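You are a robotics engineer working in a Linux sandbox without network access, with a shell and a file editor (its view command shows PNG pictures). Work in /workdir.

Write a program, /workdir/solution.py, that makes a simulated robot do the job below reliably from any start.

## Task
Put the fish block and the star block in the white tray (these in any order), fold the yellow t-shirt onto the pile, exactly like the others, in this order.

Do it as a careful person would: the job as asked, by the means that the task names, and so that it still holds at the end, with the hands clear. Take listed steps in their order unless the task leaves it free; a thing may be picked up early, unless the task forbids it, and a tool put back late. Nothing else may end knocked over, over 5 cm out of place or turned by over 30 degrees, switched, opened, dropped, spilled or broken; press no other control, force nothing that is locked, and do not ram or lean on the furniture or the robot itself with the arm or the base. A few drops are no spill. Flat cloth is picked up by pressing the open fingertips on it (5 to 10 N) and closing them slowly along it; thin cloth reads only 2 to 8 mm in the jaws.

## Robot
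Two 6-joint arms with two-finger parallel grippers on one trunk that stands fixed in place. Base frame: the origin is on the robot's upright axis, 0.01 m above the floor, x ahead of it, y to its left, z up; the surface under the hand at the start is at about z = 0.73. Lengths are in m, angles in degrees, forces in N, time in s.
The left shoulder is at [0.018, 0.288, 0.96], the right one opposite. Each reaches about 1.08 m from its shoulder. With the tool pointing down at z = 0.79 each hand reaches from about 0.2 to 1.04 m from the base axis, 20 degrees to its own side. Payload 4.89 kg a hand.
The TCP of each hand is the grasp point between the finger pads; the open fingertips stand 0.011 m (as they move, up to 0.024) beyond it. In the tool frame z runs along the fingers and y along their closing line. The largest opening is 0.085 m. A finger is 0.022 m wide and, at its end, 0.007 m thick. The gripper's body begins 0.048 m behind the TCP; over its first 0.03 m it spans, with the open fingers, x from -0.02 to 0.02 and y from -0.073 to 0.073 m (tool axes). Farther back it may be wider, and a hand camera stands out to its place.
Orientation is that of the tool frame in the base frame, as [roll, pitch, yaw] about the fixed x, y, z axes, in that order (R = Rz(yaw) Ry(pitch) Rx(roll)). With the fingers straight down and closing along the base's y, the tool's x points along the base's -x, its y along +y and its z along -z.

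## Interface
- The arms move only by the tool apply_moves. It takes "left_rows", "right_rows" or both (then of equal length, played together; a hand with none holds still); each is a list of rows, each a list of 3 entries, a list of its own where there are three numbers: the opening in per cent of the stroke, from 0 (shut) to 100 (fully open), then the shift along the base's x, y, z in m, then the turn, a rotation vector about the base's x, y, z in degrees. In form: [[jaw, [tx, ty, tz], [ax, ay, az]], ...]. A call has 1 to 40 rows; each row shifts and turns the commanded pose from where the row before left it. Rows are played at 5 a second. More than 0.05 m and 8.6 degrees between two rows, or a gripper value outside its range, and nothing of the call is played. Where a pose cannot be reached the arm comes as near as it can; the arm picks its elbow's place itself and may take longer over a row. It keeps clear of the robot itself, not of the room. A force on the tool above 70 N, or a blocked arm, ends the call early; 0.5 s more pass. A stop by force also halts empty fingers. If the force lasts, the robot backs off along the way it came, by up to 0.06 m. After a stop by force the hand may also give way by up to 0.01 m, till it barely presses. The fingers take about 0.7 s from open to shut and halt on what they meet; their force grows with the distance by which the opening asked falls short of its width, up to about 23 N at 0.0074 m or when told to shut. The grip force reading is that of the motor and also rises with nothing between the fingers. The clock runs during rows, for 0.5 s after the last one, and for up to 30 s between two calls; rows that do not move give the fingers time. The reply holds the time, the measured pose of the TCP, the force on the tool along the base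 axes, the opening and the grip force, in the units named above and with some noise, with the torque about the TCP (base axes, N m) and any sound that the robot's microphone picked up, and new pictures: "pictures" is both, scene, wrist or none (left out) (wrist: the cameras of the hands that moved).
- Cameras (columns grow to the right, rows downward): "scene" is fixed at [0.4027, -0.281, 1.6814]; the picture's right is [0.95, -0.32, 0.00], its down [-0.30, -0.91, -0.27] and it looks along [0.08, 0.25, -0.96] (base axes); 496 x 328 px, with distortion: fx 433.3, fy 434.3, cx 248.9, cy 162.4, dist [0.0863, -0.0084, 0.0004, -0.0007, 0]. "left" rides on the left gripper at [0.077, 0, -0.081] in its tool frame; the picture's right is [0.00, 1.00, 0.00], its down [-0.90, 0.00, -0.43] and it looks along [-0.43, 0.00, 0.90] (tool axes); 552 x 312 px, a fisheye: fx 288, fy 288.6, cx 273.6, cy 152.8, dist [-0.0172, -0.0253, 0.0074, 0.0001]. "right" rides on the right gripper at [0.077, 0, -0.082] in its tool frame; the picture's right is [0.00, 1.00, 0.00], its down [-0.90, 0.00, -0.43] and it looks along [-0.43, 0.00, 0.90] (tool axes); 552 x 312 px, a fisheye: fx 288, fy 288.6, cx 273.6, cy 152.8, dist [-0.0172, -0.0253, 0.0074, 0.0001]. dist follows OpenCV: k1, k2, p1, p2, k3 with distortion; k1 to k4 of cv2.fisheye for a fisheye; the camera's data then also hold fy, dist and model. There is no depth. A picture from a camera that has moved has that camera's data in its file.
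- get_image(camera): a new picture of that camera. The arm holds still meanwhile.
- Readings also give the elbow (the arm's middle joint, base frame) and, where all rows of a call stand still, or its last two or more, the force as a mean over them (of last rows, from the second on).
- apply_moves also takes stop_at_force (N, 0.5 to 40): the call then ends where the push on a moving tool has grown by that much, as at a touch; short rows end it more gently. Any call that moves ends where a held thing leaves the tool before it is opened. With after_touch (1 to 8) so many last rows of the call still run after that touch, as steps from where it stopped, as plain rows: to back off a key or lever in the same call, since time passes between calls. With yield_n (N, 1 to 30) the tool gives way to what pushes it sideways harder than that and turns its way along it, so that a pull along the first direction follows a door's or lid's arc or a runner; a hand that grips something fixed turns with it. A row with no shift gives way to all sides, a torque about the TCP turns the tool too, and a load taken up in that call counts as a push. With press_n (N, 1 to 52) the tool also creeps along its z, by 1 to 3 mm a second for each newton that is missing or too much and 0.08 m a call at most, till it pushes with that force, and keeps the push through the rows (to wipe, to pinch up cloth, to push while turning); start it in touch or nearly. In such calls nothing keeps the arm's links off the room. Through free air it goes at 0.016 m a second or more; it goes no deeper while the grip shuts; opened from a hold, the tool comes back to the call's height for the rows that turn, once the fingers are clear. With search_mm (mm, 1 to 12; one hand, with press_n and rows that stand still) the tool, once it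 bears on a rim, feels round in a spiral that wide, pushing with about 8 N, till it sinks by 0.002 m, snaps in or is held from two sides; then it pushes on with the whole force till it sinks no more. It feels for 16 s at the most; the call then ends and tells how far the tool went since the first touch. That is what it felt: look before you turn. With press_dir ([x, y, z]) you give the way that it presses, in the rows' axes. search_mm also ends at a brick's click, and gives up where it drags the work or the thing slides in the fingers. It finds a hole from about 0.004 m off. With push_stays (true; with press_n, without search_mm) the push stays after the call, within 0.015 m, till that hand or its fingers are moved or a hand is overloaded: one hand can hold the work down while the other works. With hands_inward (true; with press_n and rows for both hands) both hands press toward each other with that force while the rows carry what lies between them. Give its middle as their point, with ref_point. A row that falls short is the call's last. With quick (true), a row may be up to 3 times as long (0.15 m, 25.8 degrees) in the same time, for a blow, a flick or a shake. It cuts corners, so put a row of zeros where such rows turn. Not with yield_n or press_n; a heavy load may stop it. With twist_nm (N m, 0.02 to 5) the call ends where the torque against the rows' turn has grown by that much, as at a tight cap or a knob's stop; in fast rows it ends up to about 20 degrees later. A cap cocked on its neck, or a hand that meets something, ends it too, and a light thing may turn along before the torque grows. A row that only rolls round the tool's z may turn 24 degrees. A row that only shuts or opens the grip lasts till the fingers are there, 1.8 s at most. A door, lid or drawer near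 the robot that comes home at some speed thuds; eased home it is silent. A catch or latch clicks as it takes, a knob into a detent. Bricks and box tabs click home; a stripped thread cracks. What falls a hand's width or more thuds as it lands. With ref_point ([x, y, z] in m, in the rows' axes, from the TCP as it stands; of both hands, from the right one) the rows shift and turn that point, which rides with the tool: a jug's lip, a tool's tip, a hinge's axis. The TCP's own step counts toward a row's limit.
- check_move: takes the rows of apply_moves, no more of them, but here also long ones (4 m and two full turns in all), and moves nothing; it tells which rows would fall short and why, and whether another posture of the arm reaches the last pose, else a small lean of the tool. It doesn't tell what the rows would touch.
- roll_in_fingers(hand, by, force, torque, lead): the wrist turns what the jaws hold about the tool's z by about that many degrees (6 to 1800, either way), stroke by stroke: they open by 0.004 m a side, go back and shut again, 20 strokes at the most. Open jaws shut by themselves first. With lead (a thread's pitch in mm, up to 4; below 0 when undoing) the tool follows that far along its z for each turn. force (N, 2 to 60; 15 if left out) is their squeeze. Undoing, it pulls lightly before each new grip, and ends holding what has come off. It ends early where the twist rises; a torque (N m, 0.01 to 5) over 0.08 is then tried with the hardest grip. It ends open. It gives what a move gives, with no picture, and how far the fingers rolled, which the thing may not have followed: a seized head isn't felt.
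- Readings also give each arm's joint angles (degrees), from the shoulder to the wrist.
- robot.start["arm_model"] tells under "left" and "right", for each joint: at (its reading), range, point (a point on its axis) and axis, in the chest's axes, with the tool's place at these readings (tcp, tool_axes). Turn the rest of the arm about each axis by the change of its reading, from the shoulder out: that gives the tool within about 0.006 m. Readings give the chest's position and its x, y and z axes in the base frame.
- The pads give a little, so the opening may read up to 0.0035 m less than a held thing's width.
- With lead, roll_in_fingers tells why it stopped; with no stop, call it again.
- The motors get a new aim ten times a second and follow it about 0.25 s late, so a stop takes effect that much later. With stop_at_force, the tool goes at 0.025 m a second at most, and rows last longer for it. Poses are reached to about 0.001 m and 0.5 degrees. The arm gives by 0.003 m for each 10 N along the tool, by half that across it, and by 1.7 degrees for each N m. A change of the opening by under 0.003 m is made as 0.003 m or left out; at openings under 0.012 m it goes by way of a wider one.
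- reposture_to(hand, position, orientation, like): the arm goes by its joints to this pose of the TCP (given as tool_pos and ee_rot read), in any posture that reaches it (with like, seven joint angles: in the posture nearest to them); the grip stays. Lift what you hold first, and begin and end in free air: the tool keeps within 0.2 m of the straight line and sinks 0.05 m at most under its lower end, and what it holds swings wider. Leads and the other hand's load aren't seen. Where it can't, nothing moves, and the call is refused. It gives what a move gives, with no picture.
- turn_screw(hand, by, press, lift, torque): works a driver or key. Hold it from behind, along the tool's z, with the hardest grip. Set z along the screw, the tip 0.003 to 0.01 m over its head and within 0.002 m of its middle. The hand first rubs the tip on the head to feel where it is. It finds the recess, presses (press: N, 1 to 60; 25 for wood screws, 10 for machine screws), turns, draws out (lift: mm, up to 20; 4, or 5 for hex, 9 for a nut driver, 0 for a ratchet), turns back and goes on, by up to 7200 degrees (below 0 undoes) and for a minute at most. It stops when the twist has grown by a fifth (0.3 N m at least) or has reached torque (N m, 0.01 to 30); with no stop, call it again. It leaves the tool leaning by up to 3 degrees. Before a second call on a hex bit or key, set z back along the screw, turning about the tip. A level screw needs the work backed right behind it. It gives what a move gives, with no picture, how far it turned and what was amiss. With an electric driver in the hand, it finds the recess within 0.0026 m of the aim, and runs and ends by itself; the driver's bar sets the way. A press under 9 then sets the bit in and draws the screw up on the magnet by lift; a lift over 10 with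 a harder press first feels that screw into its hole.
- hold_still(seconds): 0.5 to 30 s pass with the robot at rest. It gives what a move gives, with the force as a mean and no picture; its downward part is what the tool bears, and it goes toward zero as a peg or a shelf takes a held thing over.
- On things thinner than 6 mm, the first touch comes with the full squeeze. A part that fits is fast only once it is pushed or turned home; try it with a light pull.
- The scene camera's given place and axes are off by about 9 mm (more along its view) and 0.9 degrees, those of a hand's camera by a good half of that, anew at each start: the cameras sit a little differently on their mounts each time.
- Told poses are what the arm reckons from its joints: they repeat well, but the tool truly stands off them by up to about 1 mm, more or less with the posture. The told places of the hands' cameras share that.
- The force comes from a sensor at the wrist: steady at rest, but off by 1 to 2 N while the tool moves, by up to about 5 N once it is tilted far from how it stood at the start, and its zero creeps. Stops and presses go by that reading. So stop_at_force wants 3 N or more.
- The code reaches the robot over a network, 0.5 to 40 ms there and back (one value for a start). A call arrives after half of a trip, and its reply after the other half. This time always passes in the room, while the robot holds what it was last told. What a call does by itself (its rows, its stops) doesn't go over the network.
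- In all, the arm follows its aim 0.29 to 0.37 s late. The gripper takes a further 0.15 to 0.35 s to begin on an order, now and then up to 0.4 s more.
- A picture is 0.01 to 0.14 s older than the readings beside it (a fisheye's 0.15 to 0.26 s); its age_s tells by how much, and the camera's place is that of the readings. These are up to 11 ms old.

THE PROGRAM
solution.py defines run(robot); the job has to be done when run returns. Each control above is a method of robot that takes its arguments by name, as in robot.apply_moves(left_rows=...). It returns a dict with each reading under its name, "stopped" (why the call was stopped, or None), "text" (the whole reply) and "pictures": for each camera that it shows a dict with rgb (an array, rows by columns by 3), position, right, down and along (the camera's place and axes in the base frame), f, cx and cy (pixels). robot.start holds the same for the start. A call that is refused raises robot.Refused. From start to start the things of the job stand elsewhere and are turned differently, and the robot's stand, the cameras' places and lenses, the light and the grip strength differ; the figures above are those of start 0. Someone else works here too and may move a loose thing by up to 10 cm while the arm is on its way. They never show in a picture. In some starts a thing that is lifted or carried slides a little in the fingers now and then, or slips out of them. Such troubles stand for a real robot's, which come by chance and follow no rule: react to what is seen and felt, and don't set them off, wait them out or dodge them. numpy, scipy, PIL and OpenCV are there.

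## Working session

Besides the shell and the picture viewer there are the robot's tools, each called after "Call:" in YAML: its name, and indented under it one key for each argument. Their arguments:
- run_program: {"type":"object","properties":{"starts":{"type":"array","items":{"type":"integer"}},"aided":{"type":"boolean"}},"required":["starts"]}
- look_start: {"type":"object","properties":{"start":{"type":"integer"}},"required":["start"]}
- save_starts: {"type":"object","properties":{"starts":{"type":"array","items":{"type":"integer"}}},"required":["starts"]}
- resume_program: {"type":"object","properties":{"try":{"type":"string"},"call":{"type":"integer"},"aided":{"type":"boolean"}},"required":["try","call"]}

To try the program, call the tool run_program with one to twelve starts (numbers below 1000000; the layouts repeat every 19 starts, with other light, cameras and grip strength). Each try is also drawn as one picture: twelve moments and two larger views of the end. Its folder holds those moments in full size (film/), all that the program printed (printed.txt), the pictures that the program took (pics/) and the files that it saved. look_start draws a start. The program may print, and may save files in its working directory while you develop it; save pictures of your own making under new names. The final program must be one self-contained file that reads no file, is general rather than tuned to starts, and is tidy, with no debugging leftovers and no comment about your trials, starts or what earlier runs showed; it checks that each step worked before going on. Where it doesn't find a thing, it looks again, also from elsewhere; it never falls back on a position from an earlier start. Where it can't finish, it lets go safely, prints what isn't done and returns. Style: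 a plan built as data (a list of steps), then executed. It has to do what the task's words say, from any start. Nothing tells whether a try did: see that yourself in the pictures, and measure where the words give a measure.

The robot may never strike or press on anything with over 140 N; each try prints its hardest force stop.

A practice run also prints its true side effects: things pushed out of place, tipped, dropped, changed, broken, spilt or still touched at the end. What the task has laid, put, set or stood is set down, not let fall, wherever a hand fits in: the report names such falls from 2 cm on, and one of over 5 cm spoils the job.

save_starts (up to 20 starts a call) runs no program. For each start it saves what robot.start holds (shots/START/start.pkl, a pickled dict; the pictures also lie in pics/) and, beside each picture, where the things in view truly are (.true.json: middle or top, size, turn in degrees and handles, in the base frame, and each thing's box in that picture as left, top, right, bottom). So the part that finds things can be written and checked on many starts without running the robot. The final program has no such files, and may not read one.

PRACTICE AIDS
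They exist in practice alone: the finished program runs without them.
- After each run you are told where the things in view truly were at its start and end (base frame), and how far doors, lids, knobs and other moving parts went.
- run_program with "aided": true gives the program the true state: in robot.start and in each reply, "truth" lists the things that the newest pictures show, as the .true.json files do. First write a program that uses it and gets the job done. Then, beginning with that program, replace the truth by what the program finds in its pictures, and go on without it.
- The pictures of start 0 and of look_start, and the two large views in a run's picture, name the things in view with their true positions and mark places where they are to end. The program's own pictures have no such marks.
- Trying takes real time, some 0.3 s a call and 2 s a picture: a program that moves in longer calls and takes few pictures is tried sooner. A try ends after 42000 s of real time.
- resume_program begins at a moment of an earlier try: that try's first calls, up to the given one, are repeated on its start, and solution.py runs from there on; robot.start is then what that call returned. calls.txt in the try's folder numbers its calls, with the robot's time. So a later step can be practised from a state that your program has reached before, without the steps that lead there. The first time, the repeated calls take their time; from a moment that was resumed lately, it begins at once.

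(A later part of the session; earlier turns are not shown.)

```bash
cd /workdir; ls; ls runs | tail -30; wc -l src/*
```

```text
__pycache__
base.py
cam.py
e.py
fake.py
fit.py
kin.py
maps.py
mk.sh
mo.py
mont.py
ov.py
pics
runs
shots
solution.py
src
start0
t1.py
tr.py
tr2.py
view
011_start62
011_start81
012_start100
012_start119
012_start138
012_start24
012_start43
012_start5
012_start62
012_start81
013_start0
013_start1
014_start100
014_start119
014_start138
014_start157
014_start176
014_start195
014_start214
014_start24
014_start43
014_start5
014_start62
014_start81
015_start24
016_start24
017_start24
018_start24
019_start19
019_start20
  326 src/a_arm.py
  251 src/b_see.py
   49 src/e0.py
  100 src/e1.py
   16 src/e2.py
   36 src/e3.py
   22 src/x_dev.py
  800 total
```

```bash
cd /workdir; cat src/a_arm.py
```

```text
"""Put two blocks in the white tray, then fold the yellow t-shirt onto its pile.

A hand's pose is the array [x, y, z, tilt_x, tilt_y, yaw, jaw]: the place of the
fingertips, the way the fingers point off the vertical (degrees), the turn about
them (degrees; at 0 they close along y) and the opening (per cent).
"""
import itertools
from dataclasses import dataclass

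import cv2
import numpy as np
from scipy import ndimage, optimize
from scipy.spatial.transform import Rotation

HANDS = ("left", "right")
OTHER = {"left": "right", "right": "left"}
INWARD = {"left": -1.0, "right": 1.0}
ARM_AXIS = {"left": np.array([0.06, 0.42, 0.96]), "right": np.array([0.06, -0.42, 0.96])}
UPPER_ARM, FOREARM = 0.425, 0.392
EASY_STRETCH, FULL_STRETCH, LEAST_STRETCH = 0.795, 0.815, 0.18
UP = np.array([0.0, 0.0, 1.0])
XY, Z, TILT, YAW, JAW = slice(0, 2), 2, slice(3, 5), 5, 6


class Trouble(Exception):
    """A step cannot be done, or did not work."""


# ---------------------------------------------------------------- geometry

def length(v):
    return np.linalg.norm(v, axis=-1)


def unit(v):
    v = np.asarray(v, float)
    return v / (length(v)[..., None] + 1e-12)


def heading(angle):
    return np.stack([np.cos(np.radians(angle)), np.sin(np.radians(angle))], -1)


def bearing(v):
    return np.degrees(np.arctan2(v[..., 1], v[..., 0]))


def wrap(angle, period=360.0):
    return (angle + period / 2) % period - period / 2


@dataclass
class Frame:
    """A place and a direction on the table."""
    origin: np.ndarray
    angle: float

    @property
    def axes(self):
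        return heading(np.array([self.angle, self.angle + 90.0]))

    def at(self, local):
        return self.origin + np.asarray(local, float) @ self.axes

    def local(self, point):
        return (np.asarray(point, float) - self.origin) @ self.axes.T


def pose(xy, z, tilt=(0.0, 0.0), yaw=0.0, jaw=0.0):
    return np.array([xy[0], xy[1], z, tilt[0], tilt[1], yaw, jaw], float)


def altered(poses, up=0.0, jaw=None):
    poses = np.array(poses, float)
    poses[..., Z] += up
    if jaw is not None:
        poses[..., JAW] = jaw
    return poses


def tool_frame(poses):
    """The TCP's place and the tool's axes at these poses."""
    q = np.reshape(poses, (-1, 7))
    tilt = Rotation.from_rotvec(np.c_[q[:, 4], -q[:, 3], np.zeros(len(q))], degrees=True)
    spin = Rotation.from_rotvec(np.outer(q[:, YAW], UP), degrees=True)
    axes = (tilt * spin).as_matrix() * [-1.0, 1.0, -1.0]
    finger = 0.024 - 0.013 * (np.clip(q[:, JAW], 0, 100) / 100) ** 2.2
    tcp = q[:, :3] - axes[:, :, 2] * finger[:, None]
    tcp[:, Z] += 0.009 * abs(axes[:, 2, 0]) + (0.000425 * q[:, JAW] + 0.005) * abs(axes[:, 2, 1])
    shape = np.shape(poses)[:-1]
    return tcp.reshape(shape + (3,)), axes.reshape(shape + (3, 3))


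def pose_of_tool(hand, tcp, axes, jaw):
    """The inverse of tool_frame, with the yaw that this hand's wrist can take."""
    tilt = unit(axes[:2, 2]) * np.degrees(np.arccos(np.clip(-axes[2, 2], -1, 1)))
    upright = Rotation.from_rotvec([-tilt[1], tilt[0], 0], degrees=True).as_matrix() @ axes
    ahead = bearing(tcp - ARM_AXIS[hand])
    result = pose(tcp, tcp[Z], tilt, ahead + wrap(bearing(-upright[:, 0]) - ahead), jaw)
    result[:3] += tcp - tool_frame(result)[0]
    return result


# ---------------------------------------------------------------- the arms

class Posture:
    """How an arm stands at the given poses of its hand."""

    RADII = np.array([0.055, 0.038, 0.04, 0.04, 0.04, 0.02, 0.014, 0.022])

    def __init__(self, hand, poses):
        self.hand = hand
        self.jaw = np.asarray(poses)[..., JAW, None]
        self.tcp, self.axes = tool_frame(poses)
        self.wrist = self.tcp - 0.242 * self.axes[..., 2]
        out = (self.wrist - ARM_AXIS[hand])[..., XY]
        swing = bearing(out) - INWARD[hand] * np.degrees(np.arcsin(np.minimum(1, 0.134 / length(out))))
        self.ahead = np.concatenate([heading(swing), np.zeros(np.shape(swing) + (1,))], -1)
        across = np.cross(UP, self.ahead)
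        self.inward = INWARD[hand] * across
        self.link = unit(np.cross(self.axes[..., 2], across))
        self.forearm_end = self.wrist - 0.1 * self.link - 0.127 * self.inward
        self.stretch = length(self.forearm_end - ARM_AXIS[hand])

    def possible(self):
        """Within the joints' ranges and clear of the trunk."""
        roll = np.degrees(np.arccos(np.clip(-(self.axes[..., 0] * self.link).sum(-1), -1, 1)))
        return ((self.stretch < FULL_STRETCH) & (self.stretch > LEAST_STRETCH)
                & (roll < 168) & (self.tcp[..., 0] > 0.28))

    def capsules(self):
        """The ends of the rods that stand for elbow, forearm, wrist, gripper and camera."""
        x, y, z = np.moveaxis(self.axes, -1, 0)
        span = self.forearm_end - ARM_AXIS[self.hand]
        bend = (self.stretch ** 2 + UPPER_ARM ** 2 - FOREARM ** 2) / (2 * UPPER_ARM * self.stretch)
        rise = np.arctan2(span[..., Z], (span * self.ahead).sum(-1)) + np.arccos(np.clip(bend, -1, 1))
        elbow = ARM_AXIS[self.hand] + UPPER_ARM * (np.cos(rise)[..., None] * self.ahead
                                                   + np.sin(rise)[..., None] * UP)
        knuckles, tips, camera = self.tcp - 0.07 * z, self.tcp + 0.005 * z, self.tcp + 0.077 * x - 0.09 * z
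        rods = [(elbow + 0.147 * self.inward, elbow + 0.027 * self.inward),
                (elbow, self.forearm_end),
                (self.forearm_end - 0.02 * self.inward, self.forearm_end + 0.12 * self.inward),
                (self.wrist - 0.12 * self.link, self.wrist),
                (self.wrist - 0.02 * z, self.tcp - 0.1 * z),
                (knuckles - 0.05 * y, knuckles + 0.05 * y),
                (tips - 0.000425 * self.jaw * y, tips + 0.000425 * self.jaw * y),
                (camera, camera - 0.02 * z)]
        return np.stack([rod[0] for rod in rods], -2), np.stack([rod[1] for rod in rods], -2)


def segment_distance(a, b, c, d):
    u, v, w = b - a, d - c, a - c
    uu, uv, vv, uw, vw = [(p * q).sum(-1) + 1e-12 for p, q in ((u, u), (u, v), (v, v), (u, w), (v, w))]
    s = np.clip((uv * vw - vv * uw) / (uu * vv - uv * uv + 1e-14), 0, 1)
    t = np.clip((uv * s + vw) / vv, 0, 1)
    s = np.clip((uv * t - uw) / uu, 0, 1)
    return length(w + s[..., None] * u - t[..., None] * v)


def arm_gap(poses):
    """The free space between the two arms; poses holds those of both hands."""
    a, b = (end[..., :, None, :] for end in Posture("left", poses["left"]).capsules())
    c, d = (end[..., None, :, :] for end in Posture("right", poses["right"]).capsules())
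    return (segment_distance(a, b, c, d) - Posture.RADII[:, None] - Posture.RADII).min((-1, -2))


def within_reach(hand, poses, most=60.0, stretch=EASY_STRETCH):
    """The poses with the fingers pointed outward as far as the arm needs to get there."""
    poses = np.asarray(poses, float)
    extra = np.arange(0.0, most + 1, 2.0)
    outward = unit(poses[..., XY] - ARM_AXIS[hand][XY])
    trials = np.repeat(poses[..., None, :], len(extra), -2)
    trials[..., TILT] += extra[:, None] * outward[..., None, :]
    best = np.maximum(Posture(hand, trials).stretch, stretch).argmin(-1)
    return np.take_along_axis(trials, np.asarray(best)[..., None, None], -2)[..., 0, :]


def hand_options(hand, track, partner, closing, floor):
    """The best ways (costs, tracks) for one hand to hold itself along a track."""
    leans = np.array([0.0] if partner is None else [0.0, 8.0, 16.0, 26.0])
    leaning = np.repeat(track[None], len(leans), 0)
    if partner is not None:
        leaning[..., TILT] += leans[:, None, None] * unit(partner[:, XY] - track[:, XY])
    leaning = within_reach(hand, leaning)
    ahead = bearing(track[:, XY] - ARM_AXIS[hand][XY])
    yaws = np.arange(0.0, 360.0, 15.0) if closing is None else np.ravel(np.add.outer(closing, [90.0, -90.0]))
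    middle = (ahead - track[:, YAW]).mean()
    trials = np.repeat(leaning[:, None], len(yaws), 1)
    trials[..., YAW] += (middle + wrap(yaws - middle))[:, None]
    arm = Posture(hand, trials)
    twist = abs(trials[..., YAW] - ahead).max(-1)
    camera = (arm.tcp + arm.axes @ [0.077, 0, -0.081])[..., Z].min(-1) - floor
    cost = (length(trials[..., TILT] - track[:, TILT]).max(-1) ** 2 / 40 + 40 * abs(arm.axes[..., 0, 2, 1])
            + twist / 40 + 1000 * (~arm.possible().all(-1) | (twist > 160) | (camera < 0.04)))
    order = cost.argsort(-1)[:, :8]
    rows = np.arange(len(leans))[:, None]
    return cost[rows, order].ravel(), trials[rows, order].reshape(-1, len(track), 7)


def assign_hands(tracks, floor, closing=None, hands=None):
    """Share tracks of fingertips among the hands; gives the cost and each hand's poses.

    The tracks' yaws are turns from the first pose on; closing lists, for each
    track, the directions in which the fingers may close at that pose.
    """
    tracks = np.asarray(tracks, float)
    closing = closing or [None] * len(tracks)
    partners = tracks[::-1] if len(tracks) == 2 else [None]
    best = (np.inf, None)
    for order in [hands] if hands else itertools.permutations(HANDS, len(tracks)):
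        costs, ways = zip(*[hand_options(*each, floor) for each in zip(order, tracks, partners, closing)])
        total = costs[0]
        if len(tracks) == 2:
            gap = arm_gap({order[0]: ways[0][:, None], order[1]: ways[1][None]}).min(-1)
            total = total[:, None] + costs[1] + 600 * np.maximum(0.025 - gap, 0) + 1000 * (gap < 0.008)
        pick = np.unravel_index(total.argmin(), total.shape)
        if total[pick] < best[0]:
            best = (total[pick], {hand: way[k] for hand, way, k in zip(order, ways, pick)})
    return best


def stations(tracks):
    """Tracks by hand as a list of stations, each with one pose for every hand."""
    return [dict(zip(tracks, poses)) for poses in zip(*tracks.values())]


class Arms:
    """Moves the hands through poses."""

    def __init__(self, robot):
        self.robot = robot
        self.reply = robot.start
        self.now = {hand: self.measured(hand, min(100.0, self.width(hand) / 0.00085)) for hand in HANDS}

    def width(self, hand):
        return self.reply[hand + "_width"]

    def force(self, hand):
        return np.array(self.reply[hand + "_contact_force"])

    def measured(self, hand, jaw):
        axes = Rotation.from_euler("xyz", self.reply[hand + "_ee_rot"], degrees=True).as_matrix()
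        return pose_of_tool(hand, np.array(self.reply[hand + "_tool_pos"]), axes, jaw)

    def sampled(self, route, speed, spin):
        """Both hands' poses, one for each row, from where they are along a list of stations."""
        path = {hand: [self.now[hand]] for hand in HANDS}
        for station in route:
            steps = {hand: station.get(hand, path[hand][-1]) - path[hand][-1] for hand in HANDS}
            seconds = max(max(length(step[:3]) / station.get("speed", speed),
                              (length(step[TILT]) + abs(step[YAW])) / spin) for step in steps.values())
            count = max(station.get("rows", 1), int(np.ceil(5 * seconds)))
            for hand, step in steps.items():
                path[hand].extend(path[hand][-1] + np.outer(np.arange(1, count + 1) / count, step))
        return {hand: np.array(poses) for hand, poses in path.items()}

    def fitted(self, route, speed, spin):
        path = self.sampled(route, speed, spin)
        for hand in HANDS:
            if any(hand in station for station in route):
                path[hand][1:] = within_reach(hand, path[hand][1:], 30.0, FULL_STRETCH - 0.001)
        return path

    def is_clear(self, route):
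        path = self.fitted(route, 0.15, 40.0)
        gap = arm_gap(path)
        moving = [hand for hand in HANDS if any(hand in station for station in route)]
        return (gap[1:].min() > min(0.007, gap[0] - 0.002)
                and all(Posture(hand, path[hand][1:]).possible().all() for hand in moving))

    def move(self, route, speed=0.22, spin=42.0, **options):
        """Play a list of stations; tells whether the hands got to its end."""
        path = self.fitted(route, speed, spin)
        hands = [hand for hand in HANDS if any(hand in station for station in route)]
        rows = {}
        for hand in hands:
            tcp, axes = tool_frame(path[hand])
            shifts = np.diff(tcp, axis=0)
            turns = Rotation.from_matrix(axes[1:] @ axes[:-1].transpose(0, 2, 1)).as_rotvec(degrees=True)
            if length(shifts).max() > 0.0499 or length(turns).max() > 8.59:
                options["quick"] = True
            jaws = np.clip(path[hand][1:, JAW], 0, 100).round(3)
            rows[hand] = [list(row) for row in zip(jaws.tolist(), shifts.round(6).tolist(), turns.round(4).tolist())]
        total = len(rows[hands[0]])
        for first in range(0, total, 40):
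            self.reply = self.robot.apply_moves(
                **{hand + "_rows": rows[hand][first:first + 40] for hand in hands}, **options)
            cut_short = bool(self.reply["stopped"]) or "out of reach" in self.reply["text"]
            for hand in hands:
                aim = path[hand][min(first + 40, total)]
                reached = self.measured(hand, aim[JAW])
                astray = cut_short or "press_n" in options or length(reached[:3] - aim[:3]) > 0.005
                self.now[hand] = reached if astray else aim
            if cut_short:
                return False
        return True

    def here(self, hands, up=0.0, jaw=None):
        return {hand: altered(self.now[hand], up, jaw) for hand in hands}

    def rest_pose(self, hand, z):
        return pose((0.5, -0.42 * INWARD[hand]), z, jaw=self.now[hand][JAW])

    def route_to(self, goal, height):
        """A way to the goal poses, at this height at least, that keeps the arms apart."""
        def raised(poses):
            return {hand: within_reach(hand, altered(q, max(0.0, height - q[Z])), 30.0, FULL_STRETCH - 0.004)
                    for hand, q in poses.items()}

        start, end = raised(self.now), raised(goal)
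        rest = {hand: self.rest_pose(hand, max(height, start[hand][Z])) for hand in HANDS}
        detours = [[]] + [[{hand: end[hand]}] for hand in goal]
        for share in (0.35, 0.7, 1.0):
            aside = {hand: start[hand] + share * (rest[hand] - start[hand]) for hand in HANDS}
            for hand in goal:
                away = {OTHER[hand]: aside[OTHER[hand]]}
                detours += [[{**away, hand: end[hand]}], [away, {hand: end[hand]}]]
            detours.append([aside])
        detours += [[rest, {hand: end[hand]}] for hand in goal]
        for detour in detours:
            moving = [hand for hand in HANDS if any(hand in station for station in detour + [end])]
            lift = {hand: start[hand] for hand in moving if start[hand][Z] > self.now[hand][Z] + 0.002}
            route = ([lift] if lift else []) + detour + [end]
            if self.is_clear(route + [goal]):
                return route
        raise Trouble("the arms are in each other's way")
```

```bash
cd /workdir; cat src/b_see.py; cat src/x_dev.py; cat src/e3.py
```

```text
# ---------------------------------------------------------------- pictures

class View:
    """A hand camera's picture; mount is the camera's shift and turn off its told place."""

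    def __init__(self, picture, mount):
        self.picture = picture
        self.set_mount(mount)
        rgb = cv2.GaussianBlur(picture["rgb"].astype(np.float32), (0, 0), 0.7) + 4
        self.brightness = rgb[..., 1]
        self.red, self.blue = np.log(rgb[..., 0] / rgb[..., 1]), np.log(rgb[..., 2] / rgb[..., 1])
        self.warmth = self.red - self.blue
        rows, columns = np.indices(self.red.shape)
        aside, below = abs(columns - picture["cx"]) / picture["f"], (rows - picture["cy"]) / picture["f"]
        self.fingers = (below > np.maximum(0.07, 0.9 * (aside - 0.42))) & (aside > 0.24)

    def set_mount(self, mount):
        axes = np.column_stack([self.picture[key] for key in ("right", "down", "along")])
        self.place = self.picture["position"] + axes @ mount[:3]
        self.axes = axes @ Rotation.from_rotvec(mount[3:], degrees=True).as_matrix()

    def project(self, points):
        ray = (points - self.place) @ self.axes
        angle = np.minimum(np.arctan2(length(ray[..., XY]), ray[..., Z]), 1.3)
        radius = angle * np.polyval(np.r_[self.picture["dist"][3::-1], 1.0], angle ** 2)
        return (unit(ray[..., XY]) * radius[..., None] * [self.picture["f"], self.picture["fy"]]
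                + [self.picture["cx"], self.picture["cy"]])

    def colour(self, name):
        """For each pixel, from 0 to 1, how surely it has this colour."""
        red, blue = self.red, self.blue
        margins = {"yellow": (-0.52 - blue, red + 0.12, 0.45 - red),
                   "red": (red - 0.5, blue + 0.5),
                   "blue": (blue - 0.22, -0.15 - red),
                   "green": (-0.28 - red, 0.0 - blue)}[name]
        return np.clip(0.5 + 5 * np.min(margins, 0), 0, 1) * (self.brightness > 18)

    def plain_warmth(self):
        """The warmth of what has no strong colour: wood is warm, trays and floor are not."""
        strong = sum(self.colour(name) for name in ("yellow", "red", "blue", "green")) > 0.02
        return np.where(ndimage.binary_dilation(strong, iterations=2), np.nan, self.warmth)

    def wood(self):
        warm = (self.warmth > 0.12) & (self.warmth < 0.6)
        if not warm.any():
            return warm
        bright = np.percentile(self.brightness[warm], 70)
        usual = np.median(self.warmth[warm & (self.brightness >= bright)])
        return (abs(self.warmth - usual - 0.04) < 0.15) & (self.brightness > 0.62 * bright)

    def sample(self, field, points, z):
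        """The field's values where these points are seen; not a number where they are hidden."""
        pixels = self.project(np.dstack([points, np.full(points.shape[:2], z)])).astype(np.float32)
        return cv2.remap(np.where(self.fingers, np.nan, field).astype(np.float32), pixels, None,
                         cv2.INTER_LINEAR, borderMode=cv2.BORDER_CONSTANT, borderValue=np.nan)


class Patch:
    """A square grid of places round a frame's origin."""

    def __init__(self, frame, half, step):
        ticks = step * np.arange(-round(half / step), round(half / step) + 1)
        self.step = step
        self.local = np.stack(np.meshgrid(ticks, ticks, indexing="ij"), -1)
        self.points = frame.at(self.local)

    def seen(self, views, field, z):
        """The mean over the views of field(view) at height z."""
        values = np.array([view.sample(field(view), self.points, z) for view in views])
        count = np.isfinite(values).sum(0)
        return np.where(count > 0, np.nansum(values, 0) / np.maximum(count, 1), np.nan)

    def coloured(self, views, name, z):
        return self.seen(views, lambda view: view.colour(name), z) > 0.5

    def blobs(self, mask, least_area):
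        """The mask's pieces of at least this area, holes filled, the largest first."""
        labels, _ = ndimage.label(ndimage.binary_opening(ndimage.binary_fill_holes(mask), np.ones((3, 3))))
        areas = np.bincount(labels.ravel())[1:] * self.step ** 2
        return [labels == k + 1 for k in np.argsort(-areas) if areas[k] >= least_area]


def enclosing_box(points):
    """The frame and the size of the smallest rectangle round the points."""
    centre, size, angle = cv2.minAreaRect((1000 * points).astype(np.float32))
    return Frame(np.array(centre) / 1000, angle), np.array(size) / 1000


class Table:
    """The table's top: its height and its outline."""

    def __init__(self, views, z):
        self.z = z
        self.patch = Patch(Frame(np.array([0.6, 0.0]), 0.0), 1.1, 0.005)
        wood = np.any([self.patch.seen([view], View.wood, z) > 0.5 for view in views], 0)
        wood = ndimage.binary_opening(wood & (self.patch.points[..., 0] > 0.15), iterations=4)
        tops = self.patch.blobs(wood, 0.15)
        if not tops:
            raise Trouble("the table is not to be seen")
        corners = cv2.convexHull(self.patch.points[tops[0]].astype(np.float32))[:, 0].astype(float)
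        self.normals = heading(bearing(np.roll(corners, -1, 0) - corners) + 90)
        self.offsets = (corners * self.normals).sum(-1)

    def margin(self, points):
        """How far inside the outline the points lie."""
        return (points @ self.normals.T - self.offsets).min(-1)


# ---------------------------------------------------------------- blocks and trays

BLOCK_SIDE, BLOCK_HEIGHT = 0.046, 0.028
BLOCK_COLOURS = {"fish": "blue", "star": "red", "boat": "green"}
WHITE_TRAY, STOCK_TRAY, RIM_HEIGHT = np.array([0.168, 0.148]), np.array([0.25, 0.21]), 0.011
PILE, PILE_HEIGHT = np.array([0.199, 0.18]), 0.044


def find_block(views, table, name, near=None):
    """The block's frame, or None; near narrows the search to a finer one round a place."""
    patch = table.patch if near is None else Patch(Frame(near, 0.0), 0.24, 0.001)
    best = (np.inf, None)
    for view in views:
        for blob in patch.blobs(patch.coloured([view], BLOCK_COLOURS[name], table.z + BLOCK_HEIGHT), 0.001):
            frame, size = enclosing_box(patch.points[blob])
            slant = length(frame.origin - view.place[XY])
            if size.min() > 0.025 and size.max() < 0.06 + 0.1 * slant and table.margin(frame.origin) > -0.02:
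                around = frame.origin + 0.04 * heading(np.arange(0.0, 360.0, 15.0))[None]
                on_cloth = np.mean(view.sample(view.colour("yellow"), around, table.z + BLOCK_HEIGHT) > 0.5)
                if on_cloth < 0.5 and slant < best[0]:
                    best = (slant, frame)
    return best[1]


def find_emblem(view, name, guess):
    """The pixel at the middle of the white picture on a block near a guessed point, or None."""
    sureness = view.colour(BLOCK_COLOURS[name])
    labels, count = ndimage.label(sureness > 0.5)
    expected, side = view.project(guess), view.picture["f"] * BLOCK_SIDE / length(guess - view.place)
    for k in np.flatnonzero(np.bincount(labels.ravel())[1:] > 0.35 * side ** 2) + 1:
        face = ndimage.binary_fill_holes(ndimage.binary_closing(labels == k))
        emblem = ndimage.binary_erosion(face) & (labels != k)
        if emblem.sum() > 0.1 * side ** 2 and not view.fingers[emblem].any():
            pixel = np.array(ndimage.center_of_mass(emblem))[::-1]
            if length(pixel - expected) < side:
                return pixel
    return None


def calibrate(views, blocks, z):
    """The cameras' mounts and the table's height for which all views of the blocks agree.

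    views: by hand; blocks: rough places by name. Also gives the worst miss in pixels.
    """
    names = list(blocks)
    sightings = [(side, view, k, find_emblem(view, name, np.r_[blocks[name], z + BLOCK_HEIGHT]))
                 for side, hand in enumerate(HANDS) for view in views[hand] for k, name in enumerate(names)]
    sightings = [each for each in sightings if each[-1] is not None]
    guess = np.r_[np.zeros(12), z, np.ravel([blocks[name] for name in names])]
    doubt = np.r_[np.tile([0.004] * 3 + [0.4] * 3, 2), np.full(len(guess) - 12, 0.05)]

    def misses(x):
        for side, view, k, pixel in sightings:
            view.set_mount(x[6 * side:6 * side + 6])
            yield view.project(np.r_[x[13 + 2 * k:15 + 2 * k], x[12] + BLOCK_HEIGHT]) - pixel

    x = optimize.least_squares(lambda x: np.r_[np.ravel(list(misses(x))) / 0.25, (x - guess) / doubt],
                               guess, x_scale=doubt, loss="soft_l1", f_scale=2.0).x
    enough = all(sum(each[0] == side for each in sightings) >= 5 for side in (0, 1))
    worst = length(np.array(list(misses(x)))).max() if enough else np.inf
    return dict(zip(HANDS, x[:12].reshape(2, 6))), x[12], worst


def best_rectangle(field, guess, size, spread, band):
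    """The rectangle's frame with the greatest fall of field(patch) from inside its edges to outside."""
    def search(frame, turns, spread, step):
        patch = Patch(frame, length(size) / 2 + band + spread, step)
        values = field(patch).astype(np.float32)
        middle = len(values) // 2
        layers = np.dstack([np.nan_to_num(values), np.isfinite(values)]).astype(np.float32)
        best = (-np.inf, frame)
        for turn in turns:
            turned = cv2.warpAffine(layers, cv2.getRotationMatrix2D((middle, middle), -turn, 1), values.shape)
            small, exact, large = [
                cv2.boxFilter(turned, -1, tuple(2 * round((side / 2 + grow) / step - 0.5) + 1 for side in size[::-1]),
                              normalize=False) for grow in (-band, 0.0, band)]
            inner, outer = exact - small, large - exact
            score = inner[..., 0] - outer[..., 0]
            score[length(patch.local) > spread] = -np.inf
            at = np.unravel_index(score.argmax(), score.shape)
            if score[at] > best[0]:
                turned_frame = Frame(frame.origin, frame.angle + turn)
                best = (score[at], Frame(turned_frame.at(patch.local[at]), turned_frame.angle))
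        return best[0] * step ** 2 / (4 * size.sum() * band), best[1]

    rough = search(Frame(guess, 0.0), np.arange(-90.0, 90.0, 3.0), spread, 0.003)[1]
    return search(rough, np.arange(-3.5, 3.6, 0.5), 0.008, 0.001)


def find_tray(views, table, guess, size, spread):
    """The frame of a grey or white tray on the wood, its long side first; or None."""
    def greyness(patch):
        warmth = np.maximum(*[patch.seen(views, View.plain_warmth, table.z + up) for up in (0.0, RIM_HEIGHT)])
        warmth[table.margin(patch.points) < 0] = np.nan
        if np.isnan(warmth).all():
            return warmth
        return np.clip((np.nanpercentile(warmth, 70) - 0.14 - warmth) / 0.08, -1, 1)

    score, frame = best_rectangle(greyness, guess, size, spread, 0.009)
    return frame if score > 0.35 else None


def find_yellow_things(views, table):
    """Rough places of the pile, which shows its print, and of the loose shirt."""
    patch, z = table.patch, table.z + PILE_HEIGHT
    blobs = patch.blobs(np.any([patch.coloured([view], "yellow", z) for view in views], 0), 0.015)
    blobs = [blob for blob in blobs if table.margin(patch.points[blob].mean(0)) > 0][:2]
    if len(blobs) < 2:
        return None
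    redness = np.nan_to_num([patch.seen([view], lambda view: view.red, z) for view in views]).max(0)
    blobs.sort(key=lambda blob: -np.sort(redness[ndimage.binary_erosion(blob, iterations=4)])[-8:].mean())
    return [patch.points[blob].mean(0) for blob in blobs]


def find_pile(views, table, guess):
    """The frame of the pile's top shirt, directed to its collar; or None."""
    z = table.z + PILE_HEIGHT

    def yellowness(patch):
        top, flank = [patch.seen(views, lambda view: view.colour("yellow"), z - down) for down in (0.0, 0.012)]
        return 2 * np.minimum(top, flank) - 1

    score, frame = best_rectangle(yellowness, guess, PILE, 0.06, 0.012)
    to_collar = print_direction(views, frame.origin, z)
    if score < 0.4 or to_collar is None:
        return None
    return Frame(frame.origin, to_collar + wrap(frame.angle - to_collar, 90.0))


def print_direction(views, middle, z):
    """The direction of a folded shirt's collar: its print runs from a blue fish to a green boat."""
    patch = Patch(Frame(middle, 0.0), 0.16, 0.002)
    shirts = patch.blobs(patch.coloured(views, "yellow", z), 0.015)
    if not shirts:
        return None
    inside = ndimage.binary_erosion(ndimage.binary_closing(shirts[0], iterations=8), iterations=3)
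    red, blue = patch.seen(views, lambda view: view.red, z), patch.seen(views, lambda view: view.blue, z)
    fish, boat = inside & (blue > 0.05) & (red < -0.05), inside & (red < -0.15) & (blue < -0.25)
    if min(fish.sum(), boat.sum()) < 8:
        return None
    return bearing(np.median(patch.points[boat], 0) - np.median(patch.points[fish], 0)) + 90

# ---- development only
import time, os, pickle
np.set_printoptions(precision=3,suppress=True,linewidth=200)
START=int(os.getcwd().split('start')[-1].split('_')[0]) if 'start' in os.getcwd() else 0
def log(*a):
    with open('log.txt','a') as f: print(*a,file=f)
class Spy:
    def __init__(s,r):
        s.r=r; s.start=r.start; s.Refused=r.Refused; s.T={}; s.n=0; s.note(r.start)
    def note(s,r): s.T.update({t['name']:t for t in (r.get('truth',[]) or [])})
    def __getattr__(s,name):
        def call(**k):
            t0=time.time(); r=getattr(s.r,name)(**k); s.n+=1; s.note(r)
            if name=='apply_moves':
                hs=[h for h in HANDS if h+'_rows' in k]
                log(f"#{s.n} t={r['t']:.1f} real {time.time()-t0:.0f}",*[f"{h[0]} {np.array(r[h+'_tool_pos'])} F {r[h+'_contact_force']} w {r[h+'_width']}" for h in hs])
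                odd=[l[:200] for l in r['text'].split('\n') if not l.startswith(('t:','left_','right_','chest','left joints','right joints','pictures'))]
                if odd: log('ODD',odd)
            if name=='get_image': log(f'#{s.n} picture',k['camera'])
            return r
        return call
CAMERA=np.array([0.077,0.0,-0.081]); CAMERA_SLANT=25.5
def view_pose(arms,hand,target,height,aims=(-10.0,),twist=None):
    """cost, poses"""
    out=target[XY]-ARM_AXIS[hand][XY]; best=(np.inf,None)
    for back in (0,.03,-.05,.06,-.1,.1,.15,.2,.26,.33,.4,.5):
        eye=target+np.r_[-back*unit(out),height]
        for yaw in bearing(out)+(np.arange(-150.,151,30) if twist is None else np.array([twist])):
            sight=unit(target-eye); x=-np.r_[heading(yaw),0]; x=unit(x-sight*(x@sight)); qs=[]
            for aim in aims:
                R=np.column_stack([x,np.cross(sight,x),sight])@Rotation.from_euler('y',CAMERA_SLANT+aim,degrees=True).as_matrix()
                qs.append(pose_of_tool(hand,eye-R@CAMERA,R,100))
            P=Posture(hand,np.array(qs)); c=100*abs(back)+abs(yaw-arms.now[hand][YAW])/100+abs(yaw-bearing(out))/200
            if P.possible().all() and P.stretch.max()<.805 and c<best[0]: best=(c,qs)
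        if best[1] is not None: break
    return best
def run(robot):
    r=Spy(robot); a=Arms(r); T=r.T; z=.74; M={h:np.zeros(6) for h in HANDS}; D={}
    def snap(h): return r.get_image(camera=h)['pictures'][h]
    def look(xy,H,aims=(-10.,),hand=None,twist=None):
        o={h:view_pose(a,h,np.r_[xy,z],H,aims,twist) for h in([hand] if hand else HANDS)}; h=min(o,key=lambda h:o[h][0]); P=[]; log('look',h,o[h][0])
        for q in o[h][1]:
            a.move(a.route_to({h:q},z+.15)+[{h:q},{}],.6,110); P.append(snap(h))
        return h,P
    S=[]
    for x,tilt in((.5,-22),(.66,10)):
        a.move([{h:pose((x,-.33*INWARD[h]),z+.55,(tilt,0),0,100) for h in HANDS},{'rows':2}],.5,90); S+=[(h,snap(h)) for h in HANDS]
    D['survey']=S; V=[View(p,M[h]) for h,p in S]; table=Table(V,z); Y=find_yellow_things(V,table)
    B={n:find_block(V,table,n) for n in BLOCK_COLOURS}; log(B,Y)
    c=(np.array(T['fish block']['centre'])+T['star block']['centre']+T['white tray']['top'])[:2]/3
    D['cal']={h:sum([look(c,H,(aim,),h,tw)[1] for H,aim,tw in((.4,-6,0),(.22,-10,75*INWARD[h]),(.33,-16,140*INWARD[h]),(.25,-10,-70*INWARD[h]))],[]) for h in HANDS}
    D['tray']=look(np.array(T['white tray']['top'][:2]),.3,(2,-24))
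    D['heap']=look(np.array(T['yellow t-shirt']['centre'][:2]),.42,(0,-22))
    D['truth']=T; pickle.dump(D,open('D.pkl','wb')); Y.sort(key=lambda p:-length(p-T['yellow t-shirt']['centre'][:2]))
    D['pile']=look(Y[0],.34,(2,-24))
    D['truth']=T; D['pt']=[t for t in r.get_image(camera=D['pile'][0])['truth'] if t['name'][:4] in('fold','stoc')]
    pickle.dump(D,open('D.pkl','wb'))
```

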